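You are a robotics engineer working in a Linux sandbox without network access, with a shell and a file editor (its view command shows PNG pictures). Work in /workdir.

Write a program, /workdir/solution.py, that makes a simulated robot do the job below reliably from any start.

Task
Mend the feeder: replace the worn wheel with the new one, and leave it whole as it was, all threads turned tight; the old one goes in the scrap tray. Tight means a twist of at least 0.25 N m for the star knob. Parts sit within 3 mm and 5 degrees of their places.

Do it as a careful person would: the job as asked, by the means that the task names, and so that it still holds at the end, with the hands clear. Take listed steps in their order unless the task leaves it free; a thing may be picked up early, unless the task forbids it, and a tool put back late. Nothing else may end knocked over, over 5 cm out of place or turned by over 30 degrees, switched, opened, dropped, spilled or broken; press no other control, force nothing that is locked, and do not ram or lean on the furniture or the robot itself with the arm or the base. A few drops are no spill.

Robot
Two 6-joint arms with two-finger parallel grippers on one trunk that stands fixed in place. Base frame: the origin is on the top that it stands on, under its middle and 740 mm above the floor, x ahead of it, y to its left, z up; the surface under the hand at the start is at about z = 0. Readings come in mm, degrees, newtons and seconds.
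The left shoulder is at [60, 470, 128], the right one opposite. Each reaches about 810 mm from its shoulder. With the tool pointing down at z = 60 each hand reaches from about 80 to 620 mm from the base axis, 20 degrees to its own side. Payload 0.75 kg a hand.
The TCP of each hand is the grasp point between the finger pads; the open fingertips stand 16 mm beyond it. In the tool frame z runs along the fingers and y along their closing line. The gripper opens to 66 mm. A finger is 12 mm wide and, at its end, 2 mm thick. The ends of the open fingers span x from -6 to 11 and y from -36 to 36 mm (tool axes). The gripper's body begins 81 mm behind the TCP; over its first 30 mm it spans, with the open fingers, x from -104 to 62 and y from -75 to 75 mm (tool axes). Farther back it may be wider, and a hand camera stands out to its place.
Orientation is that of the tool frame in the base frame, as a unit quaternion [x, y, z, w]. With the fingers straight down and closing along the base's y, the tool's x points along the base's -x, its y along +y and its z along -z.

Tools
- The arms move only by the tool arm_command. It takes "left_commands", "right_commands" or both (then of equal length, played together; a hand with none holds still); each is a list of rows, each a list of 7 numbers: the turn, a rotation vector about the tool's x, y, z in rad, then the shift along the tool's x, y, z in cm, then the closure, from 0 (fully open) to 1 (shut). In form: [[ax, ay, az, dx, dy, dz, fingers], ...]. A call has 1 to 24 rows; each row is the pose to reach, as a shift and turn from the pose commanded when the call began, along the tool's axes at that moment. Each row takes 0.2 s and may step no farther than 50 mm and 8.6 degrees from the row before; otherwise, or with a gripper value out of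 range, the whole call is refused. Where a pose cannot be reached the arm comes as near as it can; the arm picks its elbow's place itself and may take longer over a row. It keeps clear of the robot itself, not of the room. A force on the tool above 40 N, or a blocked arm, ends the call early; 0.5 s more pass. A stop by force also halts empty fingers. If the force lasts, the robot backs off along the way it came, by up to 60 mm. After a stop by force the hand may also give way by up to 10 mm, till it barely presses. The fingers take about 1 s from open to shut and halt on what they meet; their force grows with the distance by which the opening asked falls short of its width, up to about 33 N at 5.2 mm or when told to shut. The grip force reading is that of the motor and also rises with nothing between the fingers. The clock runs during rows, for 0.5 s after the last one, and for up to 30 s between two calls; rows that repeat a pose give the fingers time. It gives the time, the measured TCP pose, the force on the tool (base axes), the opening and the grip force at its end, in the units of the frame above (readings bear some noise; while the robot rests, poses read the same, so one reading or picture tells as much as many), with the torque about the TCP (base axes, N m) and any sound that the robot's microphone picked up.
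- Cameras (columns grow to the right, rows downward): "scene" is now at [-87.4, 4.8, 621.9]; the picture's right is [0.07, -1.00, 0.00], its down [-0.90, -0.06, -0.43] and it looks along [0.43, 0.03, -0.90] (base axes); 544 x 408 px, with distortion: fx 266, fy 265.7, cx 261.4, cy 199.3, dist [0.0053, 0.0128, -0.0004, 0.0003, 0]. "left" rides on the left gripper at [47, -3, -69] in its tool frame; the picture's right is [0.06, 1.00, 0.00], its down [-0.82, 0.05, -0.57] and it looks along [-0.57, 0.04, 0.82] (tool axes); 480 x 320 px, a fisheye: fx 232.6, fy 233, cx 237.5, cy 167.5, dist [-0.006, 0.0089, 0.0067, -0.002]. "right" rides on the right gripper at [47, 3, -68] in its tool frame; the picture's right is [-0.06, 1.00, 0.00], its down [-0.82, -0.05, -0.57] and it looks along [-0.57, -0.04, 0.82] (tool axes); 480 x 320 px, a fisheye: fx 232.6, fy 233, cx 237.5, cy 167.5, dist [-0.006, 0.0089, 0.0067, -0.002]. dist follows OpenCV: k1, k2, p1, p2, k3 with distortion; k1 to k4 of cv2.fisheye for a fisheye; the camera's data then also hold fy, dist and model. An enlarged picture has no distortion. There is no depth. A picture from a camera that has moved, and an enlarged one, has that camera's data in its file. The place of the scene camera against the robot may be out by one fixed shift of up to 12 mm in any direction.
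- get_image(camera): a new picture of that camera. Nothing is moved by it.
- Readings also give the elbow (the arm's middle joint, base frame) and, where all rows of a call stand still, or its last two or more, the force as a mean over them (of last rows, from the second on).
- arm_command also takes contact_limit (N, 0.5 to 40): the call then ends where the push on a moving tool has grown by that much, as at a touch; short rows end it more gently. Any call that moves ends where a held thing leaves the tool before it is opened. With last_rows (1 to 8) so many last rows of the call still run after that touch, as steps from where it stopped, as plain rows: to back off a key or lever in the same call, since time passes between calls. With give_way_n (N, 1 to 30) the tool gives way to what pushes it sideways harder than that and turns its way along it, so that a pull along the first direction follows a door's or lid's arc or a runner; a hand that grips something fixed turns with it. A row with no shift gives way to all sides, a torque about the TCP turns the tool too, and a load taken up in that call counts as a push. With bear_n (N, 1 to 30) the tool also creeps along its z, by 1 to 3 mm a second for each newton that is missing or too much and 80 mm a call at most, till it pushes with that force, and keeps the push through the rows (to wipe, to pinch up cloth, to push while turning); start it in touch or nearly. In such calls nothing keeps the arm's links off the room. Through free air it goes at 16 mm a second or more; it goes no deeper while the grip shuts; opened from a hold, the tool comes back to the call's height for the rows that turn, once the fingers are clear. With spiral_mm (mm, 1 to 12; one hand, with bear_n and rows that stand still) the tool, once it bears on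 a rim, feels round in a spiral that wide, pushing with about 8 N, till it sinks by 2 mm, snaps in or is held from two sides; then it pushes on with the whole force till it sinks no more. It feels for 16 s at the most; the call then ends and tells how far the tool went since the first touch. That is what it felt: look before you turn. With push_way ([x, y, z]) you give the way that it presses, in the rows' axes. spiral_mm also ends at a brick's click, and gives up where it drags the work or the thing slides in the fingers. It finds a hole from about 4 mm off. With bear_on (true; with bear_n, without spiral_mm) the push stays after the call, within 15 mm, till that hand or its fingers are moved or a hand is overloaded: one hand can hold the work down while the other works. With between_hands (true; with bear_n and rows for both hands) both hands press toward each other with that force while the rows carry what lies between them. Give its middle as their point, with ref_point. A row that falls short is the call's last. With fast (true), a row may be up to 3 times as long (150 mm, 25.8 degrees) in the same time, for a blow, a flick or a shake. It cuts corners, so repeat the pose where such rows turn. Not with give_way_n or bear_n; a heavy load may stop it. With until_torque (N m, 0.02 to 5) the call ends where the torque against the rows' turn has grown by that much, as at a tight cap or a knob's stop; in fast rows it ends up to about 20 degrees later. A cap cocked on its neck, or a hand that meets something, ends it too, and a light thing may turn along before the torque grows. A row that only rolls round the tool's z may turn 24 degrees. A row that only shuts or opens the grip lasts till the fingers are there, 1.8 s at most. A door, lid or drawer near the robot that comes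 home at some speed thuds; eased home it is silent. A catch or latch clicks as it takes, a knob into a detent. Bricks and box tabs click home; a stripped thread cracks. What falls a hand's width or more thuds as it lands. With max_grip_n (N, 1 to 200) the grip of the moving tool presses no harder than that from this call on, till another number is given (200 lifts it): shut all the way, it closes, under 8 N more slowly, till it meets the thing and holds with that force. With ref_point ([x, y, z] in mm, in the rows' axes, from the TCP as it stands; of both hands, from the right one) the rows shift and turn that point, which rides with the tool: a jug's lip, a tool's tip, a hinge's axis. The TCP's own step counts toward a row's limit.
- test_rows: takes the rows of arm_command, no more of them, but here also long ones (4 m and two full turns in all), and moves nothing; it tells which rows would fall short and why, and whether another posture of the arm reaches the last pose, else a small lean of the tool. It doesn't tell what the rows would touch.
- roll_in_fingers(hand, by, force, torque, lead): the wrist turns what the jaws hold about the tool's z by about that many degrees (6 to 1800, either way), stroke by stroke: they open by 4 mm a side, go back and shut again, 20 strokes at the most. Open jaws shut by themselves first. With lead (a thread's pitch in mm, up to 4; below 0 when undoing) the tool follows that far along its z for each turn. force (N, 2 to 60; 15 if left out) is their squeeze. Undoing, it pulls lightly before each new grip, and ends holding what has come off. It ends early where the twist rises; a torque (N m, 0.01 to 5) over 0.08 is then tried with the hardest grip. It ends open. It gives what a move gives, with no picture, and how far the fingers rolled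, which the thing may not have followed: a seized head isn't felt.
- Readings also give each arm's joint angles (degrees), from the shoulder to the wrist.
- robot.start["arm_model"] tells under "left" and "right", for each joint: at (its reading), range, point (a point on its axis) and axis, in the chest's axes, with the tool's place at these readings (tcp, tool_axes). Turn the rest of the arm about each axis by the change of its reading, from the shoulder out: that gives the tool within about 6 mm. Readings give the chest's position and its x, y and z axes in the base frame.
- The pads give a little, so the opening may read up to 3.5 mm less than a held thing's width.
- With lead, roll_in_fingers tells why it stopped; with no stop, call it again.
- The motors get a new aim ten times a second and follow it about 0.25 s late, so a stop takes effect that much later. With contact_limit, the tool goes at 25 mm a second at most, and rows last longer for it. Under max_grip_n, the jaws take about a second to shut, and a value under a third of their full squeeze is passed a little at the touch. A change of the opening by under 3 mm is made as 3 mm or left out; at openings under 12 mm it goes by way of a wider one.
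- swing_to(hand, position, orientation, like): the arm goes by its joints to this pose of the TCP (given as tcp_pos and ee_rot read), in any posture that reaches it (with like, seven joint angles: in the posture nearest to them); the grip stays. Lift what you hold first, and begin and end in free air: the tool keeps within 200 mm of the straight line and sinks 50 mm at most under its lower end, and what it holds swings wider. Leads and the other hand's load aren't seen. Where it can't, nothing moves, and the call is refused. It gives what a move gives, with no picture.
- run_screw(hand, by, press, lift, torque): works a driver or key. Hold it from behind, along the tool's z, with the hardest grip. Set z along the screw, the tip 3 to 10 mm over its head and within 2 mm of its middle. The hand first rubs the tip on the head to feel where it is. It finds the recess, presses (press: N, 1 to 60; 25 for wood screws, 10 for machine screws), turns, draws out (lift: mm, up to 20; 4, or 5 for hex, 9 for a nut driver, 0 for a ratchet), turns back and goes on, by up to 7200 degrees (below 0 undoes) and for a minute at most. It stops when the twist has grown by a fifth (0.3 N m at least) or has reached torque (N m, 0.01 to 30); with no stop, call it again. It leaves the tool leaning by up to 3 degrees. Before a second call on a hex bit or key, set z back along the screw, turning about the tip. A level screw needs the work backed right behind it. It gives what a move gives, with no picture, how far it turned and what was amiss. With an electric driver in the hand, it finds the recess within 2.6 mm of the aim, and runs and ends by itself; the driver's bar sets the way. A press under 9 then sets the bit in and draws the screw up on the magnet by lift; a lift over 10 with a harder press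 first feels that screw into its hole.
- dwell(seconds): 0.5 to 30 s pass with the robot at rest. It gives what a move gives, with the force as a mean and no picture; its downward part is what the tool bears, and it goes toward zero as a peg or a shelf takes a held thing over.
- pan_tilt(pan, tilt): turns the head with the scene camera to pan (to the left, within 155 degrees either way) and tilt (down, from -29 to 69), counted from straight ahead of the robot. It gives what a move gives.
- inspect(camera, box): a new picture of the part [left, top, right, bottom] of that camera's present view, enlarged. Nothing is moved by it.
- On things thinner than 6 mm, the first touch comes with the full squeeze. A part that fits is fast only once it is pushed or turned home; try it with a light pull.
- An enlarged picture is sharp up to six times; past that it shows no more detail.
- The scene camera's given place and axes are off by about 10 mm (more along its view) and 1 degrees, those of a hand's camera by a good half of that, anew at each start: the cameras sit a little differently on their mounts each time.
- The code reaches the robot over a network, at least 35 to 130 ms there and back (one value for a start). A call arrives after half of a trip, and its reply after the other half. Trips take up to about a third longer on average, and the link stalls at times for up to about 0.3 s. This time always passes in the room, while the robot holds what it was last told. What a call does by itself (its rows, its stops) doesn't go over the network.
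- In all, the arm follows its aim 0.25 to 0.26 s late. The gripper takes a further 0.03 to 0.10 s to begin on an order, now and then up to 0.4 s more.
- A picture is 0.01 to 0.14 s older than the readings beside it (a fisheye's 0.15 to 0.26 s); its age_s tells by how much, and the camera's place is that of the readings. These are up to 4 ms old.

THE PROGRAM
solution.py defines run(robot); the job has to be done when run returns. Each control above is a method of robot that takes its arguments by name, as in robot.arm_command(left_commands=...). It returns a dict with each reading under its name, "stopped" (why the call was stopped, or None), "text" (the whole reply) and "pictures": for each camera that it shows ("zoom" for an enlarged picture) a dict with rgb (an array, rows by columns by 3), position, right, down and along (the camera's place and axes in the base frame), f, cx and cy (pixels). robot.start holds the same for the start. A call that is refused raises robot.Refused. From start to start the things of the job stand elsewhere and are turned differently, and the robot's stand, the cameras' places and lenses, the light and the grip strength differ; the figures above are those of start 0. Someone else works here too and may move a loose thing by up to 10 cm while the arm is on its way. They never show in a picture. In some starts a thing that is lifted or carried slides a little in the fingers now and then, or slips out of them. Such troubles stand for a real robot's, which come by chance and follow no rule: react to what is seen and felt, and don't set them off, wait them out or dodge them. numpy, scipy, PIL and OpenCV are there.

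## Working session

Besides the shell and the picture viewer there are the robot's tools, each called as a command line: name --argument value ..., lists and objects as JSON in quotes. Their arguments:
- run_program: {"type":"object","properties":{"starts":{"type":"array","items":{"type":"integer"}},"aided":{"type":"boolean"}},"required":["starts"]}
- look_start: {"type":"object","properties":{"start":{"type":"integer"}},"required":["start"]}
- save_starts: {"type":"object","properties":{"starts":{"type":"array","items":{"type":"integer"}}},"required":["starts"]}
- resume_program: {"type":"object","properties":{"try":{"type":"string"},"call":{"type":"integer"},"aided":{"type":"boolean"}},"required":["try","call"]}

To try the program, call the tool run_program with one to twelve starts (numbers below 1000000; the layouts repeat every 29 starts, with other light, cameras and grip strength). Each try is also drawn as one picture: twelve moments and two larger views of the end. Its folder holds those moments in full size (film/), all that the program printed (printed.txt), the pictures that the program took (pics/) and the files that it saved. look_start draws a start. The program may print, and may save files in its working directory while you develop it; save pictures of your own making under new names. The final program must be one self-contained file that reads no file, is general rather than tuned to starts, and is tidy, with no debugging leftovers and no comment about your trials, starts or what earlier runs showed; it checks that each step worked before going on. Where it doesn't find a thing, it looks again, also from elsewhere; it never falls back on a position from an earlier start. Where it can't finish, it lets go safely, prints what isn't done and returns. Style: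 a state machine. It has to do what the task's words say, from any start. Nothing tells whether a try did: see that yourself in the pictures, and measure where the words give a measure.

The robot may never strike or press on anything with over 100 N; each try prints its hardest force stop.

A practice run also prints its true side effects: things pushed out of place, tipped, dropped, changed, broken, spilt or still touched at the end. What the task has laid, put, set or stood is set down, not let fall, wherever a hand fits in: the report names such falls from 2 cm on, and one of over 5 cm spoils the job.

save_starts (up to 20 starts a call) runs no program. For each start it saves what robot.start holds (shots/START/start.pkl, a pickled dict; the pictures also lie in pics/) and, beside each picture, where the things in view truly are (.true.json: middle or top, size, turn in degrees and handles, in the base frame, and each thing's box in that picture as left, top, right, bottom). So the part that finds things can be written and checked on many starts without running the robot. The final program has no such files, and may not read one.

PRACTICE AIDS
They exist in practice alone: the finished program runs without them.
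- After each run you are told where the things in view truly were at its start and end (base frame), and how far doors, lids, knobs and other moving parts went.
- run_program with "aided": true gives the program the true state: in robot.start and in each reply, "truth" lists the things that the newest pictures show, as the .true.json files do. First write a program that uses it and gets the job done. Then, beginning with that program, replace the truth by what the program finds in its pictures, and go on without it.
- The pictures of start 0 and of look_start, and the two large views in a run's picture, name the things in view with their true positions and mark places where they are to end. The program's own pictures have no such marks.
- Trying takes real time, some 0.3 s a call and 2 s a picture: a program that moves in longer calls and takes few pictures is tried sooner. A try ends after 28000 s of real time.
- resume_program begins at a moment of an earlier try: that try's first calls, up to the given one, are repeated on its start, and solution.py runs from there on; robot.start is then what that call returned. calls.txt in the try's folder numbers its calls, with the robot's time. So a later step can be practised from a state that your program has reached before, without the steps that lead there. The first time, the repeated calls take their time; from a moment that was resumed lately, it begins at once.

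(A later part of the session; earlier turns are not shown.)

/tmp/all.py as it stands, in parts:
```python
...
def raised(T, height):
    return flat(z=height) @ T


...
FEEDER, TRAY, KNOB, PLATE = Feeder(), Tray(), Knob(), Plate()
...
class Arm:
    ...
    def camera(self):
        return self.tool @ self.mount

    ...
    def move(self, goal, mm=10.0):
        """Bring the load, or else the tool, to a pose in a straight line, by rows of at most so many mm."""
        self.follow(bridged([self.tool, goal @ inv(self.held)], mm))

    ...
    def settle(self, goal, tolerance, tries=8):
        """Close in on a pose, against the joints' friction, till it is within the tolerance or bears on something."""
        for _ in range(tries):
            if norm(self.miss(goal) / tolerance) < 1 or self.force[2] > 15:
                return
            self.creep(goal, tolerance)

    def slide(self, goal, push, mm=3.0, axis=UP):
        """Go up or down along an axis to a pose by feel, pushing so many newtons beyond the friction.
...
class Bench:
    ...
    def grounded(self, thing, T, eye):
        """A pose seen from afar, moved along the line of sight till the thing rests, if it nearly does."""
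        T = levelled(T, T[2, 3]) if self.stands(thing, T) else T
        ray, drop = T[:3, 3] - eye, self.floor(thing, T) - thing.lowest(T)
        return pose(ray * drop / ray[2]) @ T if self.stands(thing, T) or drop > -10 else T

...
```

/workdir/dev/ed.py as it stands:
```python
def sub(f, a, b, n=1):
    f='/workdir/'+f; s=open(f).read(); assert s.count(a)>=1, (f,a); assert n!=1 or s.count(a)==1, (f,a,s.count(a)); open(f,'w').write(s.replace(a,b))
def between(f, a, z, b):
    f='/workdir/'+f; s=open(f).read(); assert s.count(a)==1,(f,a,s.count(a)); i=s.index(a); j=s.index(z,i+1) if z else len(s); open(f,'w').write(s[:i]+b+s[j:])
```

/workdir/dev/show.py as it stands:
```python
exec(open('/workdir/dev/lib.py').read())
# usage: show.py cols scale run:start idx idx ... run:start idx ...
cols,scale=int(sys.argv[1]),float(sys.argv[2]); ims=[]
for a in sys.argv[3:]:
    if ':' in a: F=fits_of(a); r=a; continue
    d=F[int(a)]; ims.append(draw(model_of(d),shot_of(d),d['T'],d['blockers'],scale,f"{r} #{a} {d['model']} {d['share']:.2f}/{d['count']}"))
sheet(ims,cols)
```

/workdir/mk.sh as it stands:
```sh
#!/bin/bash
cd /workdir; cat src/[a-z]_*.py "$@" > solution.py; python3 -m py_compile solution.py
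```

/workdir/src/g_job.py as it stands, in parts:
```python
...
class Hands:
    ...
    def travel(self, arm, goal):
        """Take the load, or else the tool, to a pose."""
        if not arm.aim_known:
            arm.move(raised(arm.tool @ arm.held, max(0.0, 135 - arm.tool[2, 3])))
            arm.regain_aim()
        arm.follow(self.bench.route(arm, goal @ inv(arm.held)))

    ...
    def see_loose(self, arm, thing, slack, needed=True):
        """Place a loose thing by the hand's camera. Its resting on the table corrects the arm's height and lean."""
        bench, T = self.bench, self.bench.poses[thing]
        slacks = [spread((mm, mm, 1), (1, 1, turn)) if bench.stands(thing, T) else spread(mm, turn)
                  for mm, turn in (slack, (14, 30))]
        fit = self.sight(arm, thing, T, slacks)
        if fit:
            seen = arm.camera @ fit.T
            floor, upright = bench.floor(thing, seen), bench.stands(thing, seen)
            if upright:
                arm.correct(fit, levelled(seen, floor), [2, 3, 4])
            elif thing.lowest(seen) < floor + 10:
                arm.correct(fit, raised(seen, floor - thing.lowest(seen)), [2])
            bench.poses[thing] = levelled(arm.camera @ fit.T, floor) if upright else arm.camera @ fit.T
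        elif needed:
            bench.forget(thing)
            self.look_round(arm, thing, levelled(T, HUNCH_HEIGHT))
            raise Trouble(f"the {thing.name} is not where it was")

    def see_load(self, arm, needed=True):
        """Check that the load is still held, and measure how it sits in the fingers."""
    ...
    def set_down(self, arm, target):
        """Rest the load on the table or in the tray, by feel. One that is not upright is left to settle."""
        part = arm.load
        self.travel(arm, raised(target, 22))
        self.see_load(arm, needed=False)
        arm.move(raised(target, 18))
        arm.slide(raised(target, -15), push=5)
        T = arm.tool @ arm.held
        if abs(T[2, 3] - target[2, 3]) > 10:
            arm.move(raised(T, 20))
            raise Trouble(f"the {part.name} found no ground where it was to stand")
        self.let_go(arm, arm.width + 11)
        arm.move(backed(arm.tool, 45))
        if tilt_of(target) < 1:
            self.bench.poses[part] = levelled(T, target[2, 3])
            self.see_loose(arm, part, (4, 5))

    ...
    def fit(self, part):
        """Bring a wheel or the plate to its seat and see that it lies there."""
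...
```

```bash
cd /workdir; sed -n '205,275p' runs/034_start49/trace.txt | cut -c1-250; tail -12 runs/034_start49/trace.txt | cut -c1-250
```

```text
   [278] find bridge plate True [ 325.19 -199.59    0.    -99.83] tilt 0
    [279] #57 scene sees star knob 1.00/137 off [ 3.07 -3.55 -7.17 -0.01  0.25 -0.01] sd [1.46 1.71 3.16 1.18 1.25 0.99] exp 10.0 0.1s
   [279] find star knob True [ 163.43 -296.15    0.   -160.48] tilt 0
== [279] scrap_wheel  t=389s
   [281] travel right [ 177.36 -147.31  124.7  -175.49] miss [ 1.22  0.69  0.96  0.01 -0.   -0.28] lean 0 q [-5. 68. 64.] J7 65 stretch 390 gap 65.9
    [282] #58 right sees feeder 0.94/229 off [-0.93 -0.65 -0.85 -0.25  0.62  0.02] sd [0.11 0.08 0.15 0.13 0.12 0.06] exp 4.0 0.2s
   [283] travel right [ 177.36 -147.31   88.7  -175.49] miss [-0.02 -1.63 -1.   -0.16  0.07  0.08] lean 0 q [-4. 62. 64.] J7 66 stretch 377 gap 65.9
    [284] #59 right sees feeder 0.85/175 off [ 0.18 -0.04 -0.16 -0.05  0.22 -0.04] sd [0.14 0.09 0.16 0.27 0.12 0.09] exp 1.2 0.2s
   [287] settle right [-0.34  1.1   0.46  0.18  0.07  0.13] F [-2.9 -5.  -1.1]
   [292] slide right left 0.5 push 8 [ 0.3  -0.36 -0.45  0.01 -0.03 -0.09] F [0.3 0.7 3.7] drag [6.6 5.8 6.3] [3.5 2.  3.7]
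   [292] settle right [ 0.3  -0.36 -0.45  0.01 -0.03 -0.09] F [0.3 0.7 3.7]
   [305] slide right left -0.0 push 16 [-0.64 -0.56 -0.01 -0.11  0.1   0.14] F [ 0.8 -0.2 -6.4] drag [6.9 7.1 6.4] [3.5 2.  3.7]
    [306] #60 right sees worn wheel 0.98/142 off [-0.13  0.07  0.11  0.04 -0.   -0.1 ] sd [0.12 0.11 0.11 0.33 0.26 0.97] exp 2.0 0.1s
   [306] see_load [  3.12  -0.08 -20.89  -0.04   0.01   0.  ] -0.1 gap 51.1
   [306] spot_for worn wheel [ 136.    8.    0. -140.] left tilt 0 lean 0
   [307] travel right [ 138.43    9.96   42.89 -139.9 ] miss [ 1.29  1.48 -0.17  0.04  0.01  0.08] lean 0 q [-4. 67. 39.] J7 41 stretch 495 gap 51.1
    [308] #61 right sees worn wheel 0.98/142 off [-0.01 -0.    0.    0.03 -0.    0.02] sd [0.12 0.12 0.12 0.32 0.28 0.92] exp 2.0 0.1s
   [308] see_load [  3.13  -0.08 -20.89  -0.06   0.02   0.  ] -0.1 gap 51.1
   [317] slide right left 13.3 push 5 [ -0.39  -1.52 -13.28  -0.43   0.31  -0.26] F [-0.5  2.3  7.5] drag [6.9 7.1 6.4] [1.5 0.1 3.7]
    [321] #62 right sees worn wheel 1.00/158 off [-0.27  0.32 -2.13  0.08 -0.26  0.23] sd [0.13 0.13 0.16 0.37 0.36 0.91] exp 5.6 0.1s
   [323] travel right [ 240.  -479.4  230.   180. ] miss [ 0.25 -1.43  0.74 -0.09 -0.27  0.1 ] lean 0 q [-3. 91. -6.] J7 -3 stretch 350 gap 61.9
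   [324] travel left [338. 408. 100. 180.] miss [ 1.1  -0.7   0.8   0.23 -0.   -0.23] lean 0 q [ 0. 63. 12.] J7 -12 stretch 331 gap 65.9
    #63 fingers 1.00/127 [ 49.32  -6.67 -68.03]
   [327] travel left [138.67   8.27  91.   145.5 ] miss [ 0.27 -1.33 -0.2  -0.08  0.14  0.05] lean 0 q [-0. 74. 46.] J7 -46 stretch 495 gap 65.9
    [328] #64 left sees worn wheel 1.00/160 off [17.31  5.72 -4.19  2.97  2.42  0.07] sd [0.16 0.12 0.23 0.37 0.35 1.07] exp 22.1 0.2s
   [329] travel left [167.23   0.02  55.   145.09] miss [ 2.57 -2.86  1.36 -0.4  -0.09 -0.17] lean 0 q [ 2. 73. 42.] J7 -43 stretch 497 gap 65.9
    [330] #65 left sees worn wheel 0.99/156 off [ 0.15 -0.35  0.42 -0.15  0.23  0.04] sd [0.14 0.12 0.16 0.36 0.34 0.97] exp 17.0 0.1s
   [336] settle left [-0.23  0.69  0.04  0.22  0.08  0.26] F [ 1.5 -5.6 -4.4]
   [341] slide left left 0.1 push 8 [ 0.34  0.39 -0.05 -0.05 -0.11  0.12] F [ 0.4 -1.3  4. ] drag [6.] [2. 4. 4.]
   [341] settle left [ 0.34  0.39 -0.05 -0.05 -0.11  0.12] F [ 0.4 -1.3  4. ]
   [346] slide left left -1.2 push 16 [-0.12  1.02 -1.18  0.17  0.2   0.09] F [-1.3  0.5 -6.2] drag [3.8 5.  6.2] [2. 4. 4.]
    [347] #66 left sees worn wheel 0.96/141 off [ 0.9  -0.65  2.19 -0.09 -0.26  0.26] sd [0.14 0.11 0.13 0.31 0.28 0.94] exp 2.0 0.1s
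   [347] see_load [  1.89   0.03 -18.81  -0.07   0.26  -0.  ] 75.3 gap 50.8
   [348] travel left [251.27 165.8  102.8  169.44] miss [ 0.3   0.79  1.75 -0.12 -0.21  0.18] lean 0 q [ 2. 70. 46.] J7 -47 stretch 400 gap 50.8
    [349] #67 left sees scrap tray 0.94/117 off [ 25.87  -4.28 -10.61   3.48   1.44   0.04] sd [0.28 0.18 1.43 1.76 0.59 0.1 ] exp 18.7 0.4s
   [350] travel left [280.05 150.    44.8  168.98] miss [-0.21  0.41 -0.73  0.24  0.25  0.  ] lean 0 q [ 2. 61. 43.] J7 -44 stretch 401 gap 50.8
    [351] #68 left sees worn wheel 0.88/123 off [ 0.04  0.03  0.    0.07 -0.1  -0.04] sd [0.19 0.13 0.16 0.36 0.31 0.95] exp 2.0 0.1s
   [351] see_load [  1.85  -0.01 -18.81  -0.16   0.35  -0.  ] 75.2 gap 50.8
   [356] slide left left 27.3 push 5 [ -1.     0.95 -27.33   0.5    0.21  -0.17] F [ 2.2 -1.3 13.3] drag [3.8 5.  6.2] [4.  2.1 5.4]
Could not put the worn wheel in the scrap tray: the worn wheel found no ground where it was to stand.
== [357] recover  t=486s
   [357] spot_for worn wheel [ 424.  248.    0. -140.] None tilt 0 lean 0
   [358] travel left [425.63 246.9   40.8  144.78] miss [ 0.83 -0.41 -0.04 -0.11 -0.2  -0.16] lean 1 q [ 1. 65. -4.] J7 4 stretch 442 gap 50.8
    [359] #69 left sees worn wheel 0.95/138 off [ 0.05 -0.07  0.07 -0.59 -0.74  0.2 ] sd [0.12 0.12 0.12 0.31 0.27 0.93] exp 2.0 0.1s
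   [359] see_load [  1.77   0.02 -18.74  -0.1    1.3   -0.  ] 75.4 gap 50.8
   [365] slide left left 27.8 push 5 [ -0.35   1.35 -27.77   0.34   0.11  -0.24] F [ 2.2 -1.3 10.8] drag [3.8 5.  6.2] [5.4 1.5 5.2]
Could not free the hands: the worn wheel found no ground where it was to stand.
== [366] recover  t=497s
   [366] spot_for worn wheel [ 424.  248.    0. -100.] None tilt 0 lean 1
   [367] travel left [ 426.18  248.23   40.7  -175.41] miss [-0.97  1.17 -1.2   0.32 -0.01  0.08] lean 1 q [ 2. 66. 35.] J7 -35 stretch 445 gap 50.8
    [368] #70 left sees worn wheel 0.96/140 off [ 0.15  0.03  0.02  0.25 -1.16  0.16] sd [0.12 0.12 0.13 0.33 0.25 0.93] exp 2.0 0.1s
   [368] see_load [  1.62  -0.01 -18.71  -0.26   2.47  -0.02] 75.6 gap 50.8
   [373] slide left left 28.3 push 5 [ -0.29  -0.   -28.31  -0.02   0.12   0.05] F [-4.1  2.7 12. ] drag [3.8 5.  6.2] [5.2 2.1 3.5]
Could not free the hands: the worn wheel found no ground where it was to stand.
== [374] recover  t=507s
   [374] spot_for worn wheel [424. 248.   0. 180.] None tilt 0 lean 2
   [375] travel left [424.68 245.67  40.63 104.43] miss [-0.32  0.09  0.07  0.16  0.19 -0.26] lean 2 q [ -0.  67. -42.] J7 42 stretch 447 gap 50.8
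    [376] #71 left sees worn wheel 0.99/144 off [ 0.01 -0.   -0.   -0.1  -0.    0.01] sd [0.11 0.12 0.12 0.26 0.31 0.93] exp 2.0 0.1s
   [376] see_load [  1.62  -0.01 -18.72  -0.24   2.56  -0.02] 75.6 gap 50.8
   [381] slide left left 26.8 push 5 [  0.11   0.76 -26.81   0.1    0.16   0.23] F [ 1.2 -2.7  8.6] drag [3.8 5.  6.2] [3.5 1.3 1.6]
Could not free the hands: the worn wheel found no ground where it was to stand.
== [382] recover  t=519s
   [382] spot_for worn wheel [424. 248.   0. -60.] None tilt 0 lean 3
   [384] travel left [ 425.7   249.76   40.63 -135.58] miss [0.31 1.09 1.47 0.13 0.   0.07] lean 3 q [ 4. 65. 73.] J7 -73 stretch 440 gap 50.8
    [385] #72 left sees worn wheel 1.00/145 off [ 0.19  0.26  0.02  1.92 -1.44  0.37] sd [0.12 0.12 0.12 0.3  0.31 0.92] exp 2.0 0.1s
   [385] see_load [  1.3   -0.06 -18.68  -0.62   4.93  -0.07] 76.0 gap 50.8
   [389] slide left left 29.0 push 5 [ -0.2    0.51 -28.95   0.15  -0.    -0.  ] F [-4.   2.2  8.8] drag [3.8 5.  6.2] [1.3 1.6 1. ]
Could not free the hands: the worn wheel found no ground where it was to stand.
== [390] recover  t=532s
   [390] spot_for worn wheel [424. 264.   0. 140.] None tilt 0 lean 5
   [392] travel left [422.86 261.33  40.5   64.03] miss [-0.94  0.46  0.33 -0.01  0.3  -0.29] lean 5 q [ -5.  65. -81.] J7 81 stretch 435 gap 50.8
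   [636] spot_for worn wheel [216. 360.   0. 160.] None tilt 0 lean 13
   [637] travel left [215.67 355.73  39.74  82.24] miss [-1.75  3.07 -1.13  0.19  0.35 -0.27] lean 13 q [-10.  59. -44.] J7 44 stretch 241 gap 50.4
    [638] #108 left sees worn wheel 0.98/137 off [ 0.01 -0.05  0.01 -0.08 -0.01 -0.03] sd [0.17 0.13 0.13 0.35 0.47 0.94] exp 2.0 0.1s
   [638] see_load [ -0.    -0.18 -18.22  -1.37  13.51  -0.47] 78.1 gap 50.4
   [641] slide left left 30.9 push 5 [ -1.06   0.86 -30.86   0.18   0.08   0.07] F [-0.8 -1.6 14.7] drag [3.8 5.  6.2] [6.6 2.5 4.6]
Could not free the hands: the worn wheel found no ground where it was to stand.
   [649] slide left left 33.3 push 5 [  1.15   0.25 -33.26  -0.    -0.04   0.37] F [-5.6 -0.5 18.7] drag [3.8 5.  6.2] [3.3 1.5 5.4]
   [653] travel left [240.  479.4 230.  180. ] miss [ 1.83  3.52 -0.43  0.04  0.12 -0.08] lean 0 q [ 0. 96. -1.] J7 2 stretch 334 gap 62.3
Not done: search with the hand cameras; put the worn wheel in the scrap tray; fit the new wheel; put the bridge plate back; put the star knob back; tighten the star knob.
right sag [ 0.   -0.45 -0.52  0.    0.    0.  ] band [0.25 0.45 0.42 0.18 0.22 0.3 ]
left sag [ 0.   -0.43 -0.52  0.    0.    0.  ] band [0.25 0.45 0.42 0.18 0.22 0.3 ]
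calls 653 real 928s cpu 41s
```

```bash
cd /workdir; grep -h -E "(left|right) sees scrap tray" runs/034_*/trace.txt runs/023_*/trace.txt runs/020_*/trace.txt | cut -c1-170; echo; grep -h -E "slide .* push 5" runs/034_*/trace.txt runs/023_*/trace.txt runs/020_*/trace.txt | awk '{print $5}' | sort -n | tr '\n' ' '
```

```text
    [337] #63 left sees scrap tray 0.98/120 off [ 2.06  0.88 -1.03 -0.02 -0.3  -0.34] sd [0.15 0.37 0.35 0.4  0.61 0.19] exp 10.1 0.1s
    [349] #67 left sees scrap tray 0.94/117 off [ 25.87  -4.28 -10.61   3.48   1.44   0.04] sd [0.28 0.18 1.43 1.76 0.59 0.1 ] exp 18.7 0.4s
    [320] #64 left sees scrap tray 0.98/125 off [ 3.46  2.48 -2.55  0.81  0.1  -0.48] sd [0.17 0.38 0.4  0.82 0.74 0.17] exp 9.8 0.1s
    [414] #89 left sees scrap tray 0.98/123 off [ 0.28  1.06 -1.03  0.23 -0.12  0.54] sd [0.1  0.12 0.22 0.27 0.43 0.13] exp 9.1 0.1s
    [374] #73 left sees scrap tray 0.98/125 off [-1.03  2.26 -3.09  0.26  0.05 -0.34] sd [0.12 0.11 0.19 0.27 0.23 0.07] exp 10.0 0.1s
    [353] #65 left sees scrap tray 1.00/111 off [ 0.88  2.62 -1.66  0.22  0.05  0.51] sd [0.16 0.29 0.6  0.49 0.48 0.19] exp 10.1 0.2s
    [323] #63 left sees scrap tray 0.98/123 off [ 2.01  3.43 -1.75  0.59 -0.05 -0.45] sd [0.15 0.42 0.35 0.84 0.67 0.22] exp 9.6 0.2s
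    [312] #62 left sees scrap tray 0.98/129 off [ 2.59  0.74 -1.3  -0.44  0.11  0.9 ] sd [0.15 0.11 0.18 0.28 0.29 0.07] exp 11.5 0.3s
    [334] #63 left sees scrap tray 0.99/121 off [ 3.61  2.15  0.38  0.32 -0.15 -0.25] sd [0.13 0.14 0.2  0.31 0.22 0.08] exp 10.2 0.2s
    [367] #66 left sees scrap tray 0.99/132 off [-0.23  2.47 -1.54  0.04  0.07 -0.4 ] sd [0.14 0.12 0.18 0.31 0.28 0.07] exp 11.3 0.2s
    [323] #62 left sees scrap tray 1.00/119 off [ 4.32  3.02 -1.5  -0.02 -0.22 -0.07] sd [0.12 0.32 0.66 0.5  0.49 0.17] exp 9.4 0.2s
    [348] #66 left sees scrap tray 0.99/121 off [ 5.38  6.27 -0.59  0.05  0.31  0.58] sd [0.12 0.12 0.2  0.26 0.22 0.07] exp 9.4 0.2s
    [328] #62 right sees scrap tray 0.99/160 off [ 2.83  2.77 -0.94  0.19  0.21  0.65] sd [0.1  0.11 0.18 0.21 0.27 0.08] exp 9.2 0.1s
    [335] #65 left sees scrap tray 0.98/125 off [ 3.96  1.09 -1.06 -0.23 -0.48 -0.32] sd [0.12 0.12 0.19 0.29 0.21 0.07] exp 9.6 0.3s
    [323] #62 left sees scrap tray 1.00/115 off [ 4.63  0.11 -2.2  -0.07 -0.14  0.01] sd [0.11 0.13 0.26 0.25 0.24 0.08] exp 10.3 0.1s
    [336] #63 left sees scrap tray 0.99/133 off [-1.4   2.93 -0.94 -0.51  0.07  0.72] sd [0.13 0.1  0.17 0.28 0.24 0.07] exp 10.4 0.2s
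    [339] #62 left sees scrap tray 0.99/128 off [ 4.53  3.72 -2.43  0.   -0.14 -0.5 ] sd [0.11 0.11 0.2  0.29 0.19 0.07] exp 10.1 0.2s
    [332] #64 left sees scrap tray 0.98/120 off [-0.95  2.83  0.14  0.67  0.42 -0.03] sd [0.33 0.24 0.37 0.82 0.29 0.19] exp 10.2 0.2s
    [390] #77 left sees scrap tray 0.99/136 off [ 5.09  2.94 -1.75  0.08  0.16  0.11] sd [0.16 0.11 0.18 0.4  0.21 0.06] exp 10.1 0.2s
    [325] #63 left sees scrap tray 0.99/132 off [ 3.85  2.53 -2.54  0.19  0.14 -0.1 ] sd [0.13 0.12 0.2  0.34 0.25 0.07] exp 10.5 0.3s
    [325] #62 left sees scrap tray 0.98/125 off [ 0.52  1.49 -0.52 -0.07  0.25  0.96] sd [0.34 0.47 0.47 1.24 0.28 0.25] exp 9.9 0.2s
    [337] #63 left sees scrap tray 1.00/119 off [ 1.26  0.38 -0.92  0.08  0.13  0.07] sd [0.13 0.13 0.16 0.26 0.28 0.07] exp 10.3 0.2s
    [335] #63 left sees scrap tray 0.98/131 off [ 3.24  1.18 -0.85  0.15  0.1   0.06] sd [0.1  0.16 0.2  0.28 0.29 0.08] exp 9.8 0.1s
    [328] #64 left sees scrap tray 0.99/126 off [-1.11  1.76 -2.01  0.07  0.12  0.27] sd [0.15 0.12 0.18 0.38 0.2  0.07] exp 9.7 0.2s
    [312] #62 left sees scrap tray 0.99/136 off [-0.31  2.11 -2.07  0.02  0.06  0.3 ] sd [0.14 0.11 0.17 0.38 0.2  0.07] exp 9.3 0.2s
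    [356] #68 left sees scrap tray 0.99/123 off [ 8.88  6.22 -0.27 -0.22 -0.1   0.29] sd [0.12 0.21 0.43 0.42 0.53 0.14] exp 18.7 0.9s
    [328] #63 left sees scrap tray 0.99/126 off [ 7.75  4.58 -1.98  0.44 -0.32 -0.31] sd [0.14 0.14 0.22 0.39 0.24 0.08] exp 10.3 0.2s
    [322] #63 left sees scrap tray 0.99/138 off [ 0.17  1.86  0.69  0.01 -0.21  0.02] sd [0.16 0.11 0.21 0.32 0.33 0.07] exp 10.0 0.2s
    [328] #64 left sees scrap tray 0.99/142 off [-1.07  2.43 -1.15 -0.15  0.03  0.53] sd [0.15 0.1  0.17 0.31 0.3  0.06] exp 11.5 0.6s
    [342] #75 left sees scrap tray 0.98/129 off [ 2.47  2.89 -0.44  0.11 -0.06  0.21] sd [0.14 0.11 0.19 0.32 0.26 0.07] exp 10.0 0.5s
    [334] #63 left sees scrap tray 0.99/127 off [ 2.2   2.62 -0.52 -0.08  0.01  0.25] sd [0.16 0.1  0.22 0.32 0.31 0.07] exp 8.9 0.2s
    [329] #64 left sees scrap tray 0.99/133 off [ 3.25  1.57 -0.44 -0.01 -0.01  1.  ] sd [0.16 0.11 0.18 0.36 0.28 0.07] exp 9.5 0.5s
    [329] #63 left sees scrap tray 0.99/130 off [ 1.2   2.   -1.2   0.07  0.05 -0.18] sd [0.12 0.12 0.2  0.33 0.22 0.07] exp 10.1 0.2s
    [363] #68 left sees scrap tray 0.98/123 off [ 8.51  2.75 -2.12  0.18 -0.4  -0.87] sd [0.11 0.25 0.5  0.42 0.68 0.15] exp 18.6 0.9s
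    [328] #65 left sees scrap tray 0.99/132 off [ 5.01  3.58 -1.19  0.29  0.05  0.2 ] sd [0.15 0.11 0.19 0.33 0.27 0.07] exp 11.4 0.5s

-1.7 -1.5 -1.5 -1.4 -1.3 -1.3 -1.0 -0.8 -0.8 -0.8 -0.5 -0.4 -0.4 -0.3 -0.2 0.1 0.1 0.1 0.1 0.1 0.2 0.2 0.3 0.3 0.3 0.4 0.4 0.5 0.5 0.5 0.6 0.6 0.8 12.8 13.3 13.4 13.6 13.8 13.9 14.0 14.0 14.1 14.1 14.1 14.2 14.2 14.2 14.2 14.2 14.2 14.3 14.3 14.4 14.4 14.4 14.5 14.5 14.6 14.6 14.6 14.6 14.7 14.7 14.7 14.7 14.8 14.8 14.8 14.8 14.9 14.9 14.9 14.9 14.9 15.0 15.0 15.1 15.3 15.3 15.5 15.5 15.5 15.5 15.5 15.6 15.7 15.8 15.8 15.9 15.9 16.0 16.0 16.0 16.0 16.1 16.1 16.2 16.3 16.3 16.3 16.4 16.4 16.4 16.4 16.4 16.4 16.5 16.5 16.5 16.6 16.6 16.6 16.6 16.6 16.6 16.6 16.7 16.7 16.7 16.7 16.7 16.7 16.7 16.7 16.8 16.8 16.8 16.8 16.9 16.9 17.0 17.0 17.0 17.1 17.1 17.3 17.4 17.5 17.5 17.8 17.8 18.6 18.6 18.6 18.7 26.8 27.3 27.3 27.7 27.8 27.8 28.1 28.3 28.3 28.4 28.7 28.8 28.9 29.0 29.1 29.1 29.3 29.5 29.7 29.7 30.2 30.2 30.2 30.2 30.3 30.6 30.7 30.9 31.0 31.1 31.2 31.2 31.3 31.4 32.0 32.0 32.2 32.6 33.3 33.4 33.5 34.0 
```

```bash
cd /workdir; python3 dev/show.py 1 1.5 34:49 67
```

```text
(no output)
```

View /tmp/a.png

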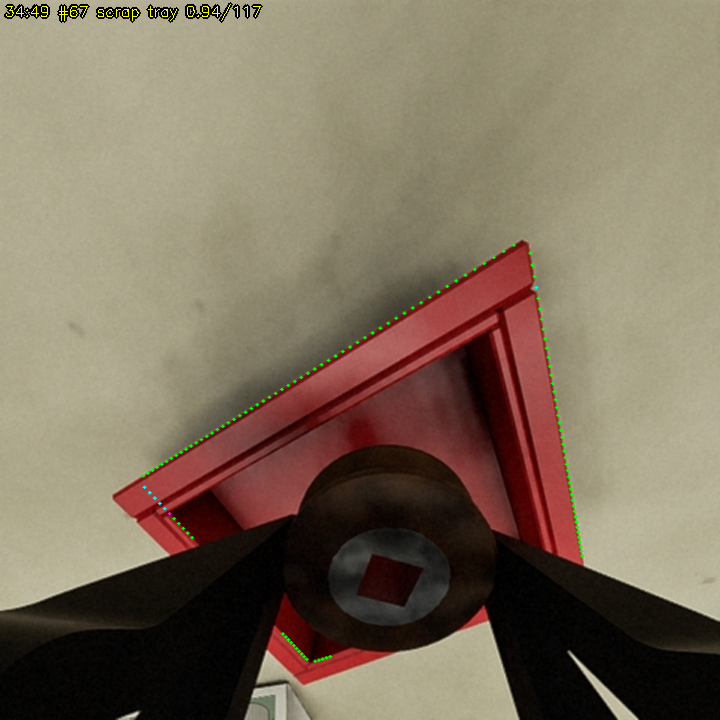

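```bash
cd /workdir; python3 - <<'E'
exec(open('dev/ed.py').read())
f='src/g_job.py'
sub(f,'''        """Place a loose thing by the hand's camera. Its resting on the table corrects the arm's height and lean."""''',
'''        """Place a loose thing by the hand's camera. A part's resting on the table corrects the arm's height."""''')
sub(f,'''        if fit:
            seen = arm.camera @ fit.T
            floor, upright = bench.floor''','''        if fit and thing is TRAY:
            bench.poses[thing] = bench.grounded(thing, arm.camera @ fit.T, arm.camera[:3, 3])
        elif fit:
            seen = arm.camera @ fit.T
            floor, upright = bench.floor''')
sub(f,'''        """Rest the load on the table or in the tray, by feel. One that is not upright is left to settle."""
        part = arm.load
        self.travel(arm, raised(target, 22))
        self.see_load(arm, needed=False)
        arm.move(raised(target, 18))
        arm.slide(raised(target, -15), push=5)
        T = arm.tool @ arm.held
        if abs(T[2, 3] - target[2, 3]) > 10:
''','''        """Rest the load on the table or in the tray, by feel. One that is not upright is left to settle.

        After each setback the arm's sense of height is trusted less.
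        """
        part, leeway = arm.load, min(10 + 4 * len(arm.setbacks), 26)
        self.travel(arm, raised(target, leeway + 12))
        self.see_load(arm, needed=False)
        arm.move(raised(target, leeway + 8))
        arm.slide(raised(target, -leeway - 5), push=5)
        T = arm.tool @ arm.held
        if abs(T[2, 3] - target[2, 3]) > leeway:
''')
E
awk 'length>120' src/*.py; cat src/b_vision.py
```

```text
# ---------------------------------------------------------------- fitting outlines to pictures

# An edge is known by the colour channel (weights on log R, G, B) that falls from its inside outward.
# The last kinds allow two channels: brown may lie on green or on red, and bare metal mirrors the room.
GREEN, BRIGHT, DARK, RED, WARM, YELLOW, COOL, METAL, BROWN, EITHER = range(10)
CHANNELS = np.array([[-1, 1, 0], [0.3, 0.15, 0.15], [-0.2, -0.2, -0.2], [0.6, -0.6, 0],
                     [0.5, 0, -0.5], [0, 0.6, -0.6], [-1.5, 0, 1.5]], np.float32)
CHANNELS = CHANNELS[[(kind, kind) for kind in range(METAL)] + [(BRIGHT, COOL), (WARM, YELLOW), (BRIGHT, DARK)]]


class Shot:
    """An enlarged (pinhole) picture."""

    def __init__(self, picture):
        self.rgb = cv2.GaussianBlur(picture["rgb"].astype(np.float32), (0, 0), 0.8)
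        self.log = np.log(self.rgb + 14)
        self.f = picture["f"]
        self.centre = np.array([picture["cx"], picture["cy"]])
        self.size = np.array(self.rgb.shape[1::-1])

    def project(self, points):
        return points[..., :2] / np.maximum(points[..., 2:], 1.0) * self.f + self.centre


def sample(image, pixels):
    pixels = pixels.astype(np.float32)
    return cv2.remap(image, pixels[..., 0], pixels[..., 1], cv2.INTER_LINEAR, borderMode=cv2.BORDER_REPLICATE)


def contrast(steps, kinds):
    """How well steps in log colour (a row of them for each outline point) suit the points' kinds of edge."""
    falls = steps @ CHANNELS[kinds].transpose(0, 2, 1)
    return np.maximum(falls[..., 0], falls[..., 1])


def edge_points(points, along, outward, kind, weight=1.0):
    """Rows of an outline: point (3), direction (3), a direction to the outside (3), kind, weight."""
    rows = np.empty((len(points), 11))
    rows[:, :3], rows[:, 3:6], rows[:, 6:9], rows[:, 9], rows[:, 10] = points, along, outward, kind, weight
    return rows


def line(a, b, outward, kind, step=3.0, weight=1.0, trim=0.8):
    a, b = np.array(a, float), np.array(b, float)
    length = norm(b - a)
    s = np.linspace(trim, length - trim, max(2, int(length / step)))[:, None]
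    return edge_points(a + unit(b - a) * s, unit(b - a), outward, kind, weight)


def polygon(corners, z, kind, step=3.0, weight=1.0, trim=0.8):
    """The outline of a level polygon with its corners given anticlockwise."""
    corners = np.c_[corners, np.full(len(corners), z)]
    return np.vstack([line(a, b, unit(np.cross(b - a, UP)), kind, step, weight, trim)
                      for a, b in zip(corners, np.roll(corners, -1, 0))])


def loop(points, z, kind, weight=1.0):
    """The outline of a smooth level curve with its points given anticlockwise."""
    points = np.c_[points, np.full(len(points), z)]
    along = unit(np.roll(points, -1, 0) - np.roll(points, 1, 0))
    return edge_points(points, along, np.cross(along, UP), kind, weight)


def circle(radius, x=0.0, y=0.0, count=32, start=0.0):
    angles = np.radians(start) + np.arange(count) * 2 * np.pi / count
    return np.c_[x + radius * np.cos(angles), y + radius * np.sin(angles)]


def rectangle(half_x, half_y, x=0.0, y=0.0):
    return np.array([[1, 1], [-1, 1], [-1, -1], [1, -1]]) * [half_x, half_y] + [x, y]


def facing(rows, eye):
    """How squarely the wall at each outline point faces the eye (a cosine)."""
    return np.sum(rows[:, 6:9] * unit(eye - rows[:, :3]), 1)


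def walled(points, z0, z1, eye, kind, foot_weight=0.5):
    """The silhouette of a prism with a smooth section."""
    top, foot = loop(points, z1, kind), loop(points, z0, kind, foot_weight)
    seen = facing(top, eye)
    rows = [top[(seen < 0) == (eye[2] > z1)], foot[((seen < 0) == (eye[2] < z0)) & (np.abs(seen) > 0.05)]]
    for i in np.flatnonzero(seen * np.roll(seen, -1) < 0):
        j = (i + 1) % len(points)
        p = points[i] + (points[j] - points[i]) * seen[i] / (seen[i] - seen[j])
        rows.append(line((*p, z0), (*p, z1), top[i, 6:9], kind, trim=2.0))
    return np.vstack(rows)


def on_faces(marks, z0, z1, eye):
    """Level marks, put on whichever of a body's two level faces is plainly in view."""
    rows = [marks + np.eye(11)[2] * z for z, side in ((z0, -1), (z1, 1)) if side * unit(eye - z * UP)[2] > 0.25]
    return rows[0] if rows else marks[:0]


def rounded_box(low, high, radius, eye, kind, step=4.0, foot_weight=0.3):
    """The silhouette of a box with rounded edges."""
    low, high = np.array(low, float) + radius, np.array(high, float) - radius
    rows = []
    for axis in range(3):
        across = [k for k in range(3) if k != axis]
        for signs in ((1, 1), (1, -1), (-1, 1), (-1, -1)):
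            a = low.copy()
            a[across] = np.where(np.array(signs) > 0, high[across], low[across])
            view = (eye - a)[across]
            for side in (1, -1):
                angle = np.arctan2(view[1], view[0]) + side * np.arccos(min(1.0, radius / norm(view)))
                out = np.zeros(3)
                out[across] = np.cos(angle), np.sin(angle)
                if np.all(out[across] * signs >= 0):
                    b = a.copy()
                    b[axis] = high[axis]
                    weight = foot_weight if axis < 2 and signs[1] < 0 else 1.0
                    rows.append(line(a + radius * out, b + radius * out, out, kind, step, weight))
    return np.vstack(rows)


def corners_of(block):
    """The corners of an upright prism, given as its section and its lower and upper height."""
    section, low, high = block
    return np.vstack([np.c_[section, np.full(len(section), z)] for z in (low, high)])


def solid(points):
    """A convex body, as the planes that bound it."""
    return np.unique(np.round(ConvexHull(points).equations, 6), axis=0)


def prism(*block):
    return solid(corners_of(block))


def placed(solids, T, margin=0.0):
    return [planes @ inv(T) - [0, 0, 0, margin] for planes in solids]


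def hidden(points, solids):
    """Which points a body hides from the origin."""
    hit = np.zeros(len(points), bool)
    for planes in solids:
        slope = points @ planes[:, :3].T
        t = -planes[:, 3] / np.where(np.abs(slope) < 1e-9, 1e-9, slope)
        enter = np.where(slope < 0, t, 0).max(1)
        hit |= enter < np.where(slope >= 0, t, 1).min(1).clip(max=1)
    return hit


def visible_outline(model, T, shot, blockers):
    """The model's outline at pose T (camera frame): points, pixels, outward pixel normals, kinds, weights."""
    rows = model.outline(inv(T)[:3, 3])
    points = carry(T, rows[:, :3])
    pixels = shot.project(points)
    along = unit(shot.project(points + 0.1 * rows[:, 3:6] @ T[:3, :3].T) - pixels)
    normals = np.c_[along[:, 1], -along[:, 0]]
    side = np.sum(normals * (shot.project(points + 0.1 * rows[:, 6:9] @ T[:3, :3].T) - pixels), 1)
    normals *= np.sign(side)[:, None]
    keep = (points[:, 2] > 20) & np.all((pixels > 5) & (pixels < shot.size - 6), 1)
    beside = points + 1.2 * np.c_[normals, np.zeros(len(normals))]
    keep &= ~hidden(points, placed(model.solids, T, -0.4) + blockers) & ~hidden(beside, blockers)
    return points[keep], pixels[keep], normals[keep], rows[keep, 9].astype(int), rows[keep, 10]


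def seek_edges(shot, pixels, normals, kinds, reach):
    """For each outline point: how far outward its edge lies in the picture (pixels), and how clear it is."""
    steps = np.arange(-np.ceil(reach) - 3, np.ceil(reach) + 3.1, 0.5)
    rays = pixels[:, None] + steps[None, :, None] * normals[:, None]
    sideways = normals[:, None, ::-1] * [1, -1]
    rgb = sum(sample(shot.rgb, rays + k * sideways) for k in (-1, 0, 1)) / 3
    fall = contrast(np.log((rgb[:, :-8] + 14) / (rgb[:, 8:] + 14)), kinds)[:, 1:-1]
    slope = norm(rgb[:, 2:] - rgb[:, :-2], axis=2)[:, 3:-3]
    left, mid, right = slope[:, :-2], slope[:, 1:-1], slope[:, 2:]
    at = steps[5:-5]
    clear = np.clip(fall / 0.15, 0, 1) * np.clip(mid / 12, 0, 1) * (mid >= left) * (mid > right)
    best = np.argmax(clear * (mid + 1) ** 0.25 * np.exp(-0.5 * (at / reach) ** 2), 1)
    n = np.arange(len(pixels))
    left, mid, right = left[n, best], mid[n, best], right[n, best]
    finer = 0.25 * (right - left) / np.maximum(2 * mid - left - right, 1e-6)
    return at[best] + np.clip(finer, -0.25, 0.25), clear[n, best]


def best_shift(model, T, shot, blockers, mm):
    """Slide the model across the view by up to mm; returns the best score and the pose for it."""
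    points, pixels, normals, kinds, _ = visible_outline(model, T, shot, blockers)
    if len(points) < 12:
        return 0.0, T
    every = max(1, len(points) // 150)
    points, normals, kinds = points[::every], normals[::every], kinds[::every]
    scale, sight = shot.f / np.median(points[:, 2]), unit(points.mean(0))
    step = max(1.5 / scale, mm / 16)
    grid = np.mgrid[-mm:mm + 1e-6:step, -mm:mm + 1e-6:step].reshape(2, -1).T
    across = unit(np.cross((0, 1, 0), sight))
    shifts = grid @ [across, np.cross(sight, across)]
    image = cv2.GaussianBlur(shot.log, (0, 0), step * scale * 0.6)
    at, out = shot.project(np.float32(points)[:, None] + np.float32(shifts)), normals[:, None] * (1 + step * scale)
    fall = contrast(sample(image, at - out) - sample(image, at + out), kinds)
    score = np.clip(fall / 0.25, -0.5, 1).mean(0) * (1 - 0.1 * (norm(grid, axis=1) / mm) ** 2)
    return score.max(), nudged(T, np.r_[shifts[np.argmax(score)], 0, 0, 0])


class Fit:
    """A model's pose in the camera's frame, fitted to the edges in a picture."""

    def __init__(self, model, shot, start, guess, doubt, blockers, reach):
        self.model, self.shot, self.blockers = model, shot, blockers
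        self.T, self.cov, self.share, self.count = start, doubt, 0.0, 0
        for mm in np.r_[np.geomspace(reach, 0.6, 6), 0.5, 0.5]:
            if not self.refine(guess, inv(doubt), mm):
                break

    @property
    def good(self):
        return self.share >= self.model.least_share and self.count >= self.model.least_count

    @property
    def sure(self):
        return self.good and self.share > self.model.least_share + 0.15

    @property
    def merit(self):
        """The points of the outline that lie on edges, less most of those that do not."""
        return self.count * (1.7 - 0.7 / max(self.share, 0.01))

    @property
    def likely(self):
        """The test for a part that may lie anyhow: in shadow, half hidden, or edge on."""
        return self.merit > 42

    def refine(self, guess, prior, mm):
        """One step towards the edges within mm; keeps the share of the outline that lies on edges."""
        points, pixels, normals, kinds, weight = visible_outline(self.model, self.T, self.shot, self.blockers)
        if len(points) < 12:
            self.share, self.count = 0.0, 0
            return False
        reach = np.clip(mm * self.shot.f / np.median(points[:, 2]), 2.0, 40.0)
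        offset, clear = seek_edges(self.shot, pixels, normals, kinds, reach)
        pull = np.c_[normals, -np.sum(normals * points[:, :2], 1) / points[:, 2]] * self.shot.f / points[:, 2:]
        J, step, scale = np.c_[pull, np.cross(points - self.T[:3, 3], pull)], np.zeros(6), reach / 3
        for _ in range(5):
            w = weight * clear / (1 + ((offset - J @ step) / scale) ** 2) ** 2 / (2 * scale) ** 2
            self.cov = inv(J.T @ (J * w[:, None]) + prior)
            step = self.cov @ (J.T @ (w * offset) + prior @ gap(self.T, guess))
        self.T = nudged(self.T, step)
        met = (np.abs(offset - J @ step) < 1.4) & (clear > 0.25)
        self.share, self.count = np.average(met, weights=weight), int(met.sum())
        return True


def best_fit(model, shot, poses, doubt, blockers, search):
    """Fit a model that is expected at one of these poses, with this covariance (camera frame).

    It is turned about its z and moved along the line of sight, in steps that shift its outline by some millimetres,
    and slid across the view by up to search mm. The likeliest of these guesses are refined. While the best fit is
    unsure, further guesses are drawn at random round it.
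    """
    guesses, fits = [], []
    for T in poses:
        sight, axis = unit(T[:3, 3]), T[:3, 2]
        swing = min(np.radians(model.period / 2), 2 * np.sqrt(axis @ doubt[3:, 3:] @ axis)) * (len(poses) < 3)
        depths = ladder(2 * np.sqrt(sight @ doubt[:3, :3] @ sight), 7 / model.radii[2] * norm(T[:3, 3]))
        guesses += [nudged(T, np.r_[sight * mm, axis * angle])
                    for angle in ladder(swing, 5 / model.radii[2]) for mm in depths]
    slid = [(*best_shift(model, guess, shot, blockers, search), guess) for guess in guesses]
    reach = np.clip(search / 3, 2.0, 6.0)
    for _, start, guess in sorted(slid, key=lambda s: -s[0])[:5 + 2 * len(poses)]:
        fits.append(Fit(model, shot, start, guess, doubt, blockers, reach))
        if fits[-1].good and fits[-1].share > 0.9:
            break
    random = np.random.default_rng(0)
    for _ in range(30 + 5 * len(poses)):
        fits.sort(key=lambda fit: -fit.merit)
        if fits[0].sure:
            break
        T = fits[min(random.geometric(0.3), len(fits)) - 1].T
        turn = np.minimum(np.sqrt(turned(doubt, T).diagonal()[3:]), 9 / np.array(model.radii))
        depth = np.sqrt(unit(T[:3, 3]) @ doubt[:3, :3] @ unit(T[:3, 3]))
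        guess = nudged(T, np.r_[unit(T[:3, 3]) * random.normal(0, depth), T[:3, :3] @ random.normal(0, turn)])
        start = best_shift(model, guess, shot, blockers, search)[1]
        fits.append(Fit(model, shot, start, guess, doubt, blockers, reach))
    return max(fits, key=lambda fit: fit.merit)


def ladder(limit, step):
    """Values a step apart, either side of nil, up to about a limit."""
    count = int(limit / step + 0.4)
    return step * np.arange(-count, count + 1)
```

```bash
cd /workdir; ./mk.sh dev/hooks.py; python3 dev/fake.py 1 7 2>&1 | tail -5 | cut -c1-200
```

```text
######### 7
The star knob is tight, with 0.52 N m.
The feeder is mended.
calls 1021 real 7s cpu 14s
RESULT 7 rows 1644 mast 93 qmin [ -3. -34.  27. -14.  41. -61.] qmax [ 88.  44. 142.   2. 120.  77.]
```

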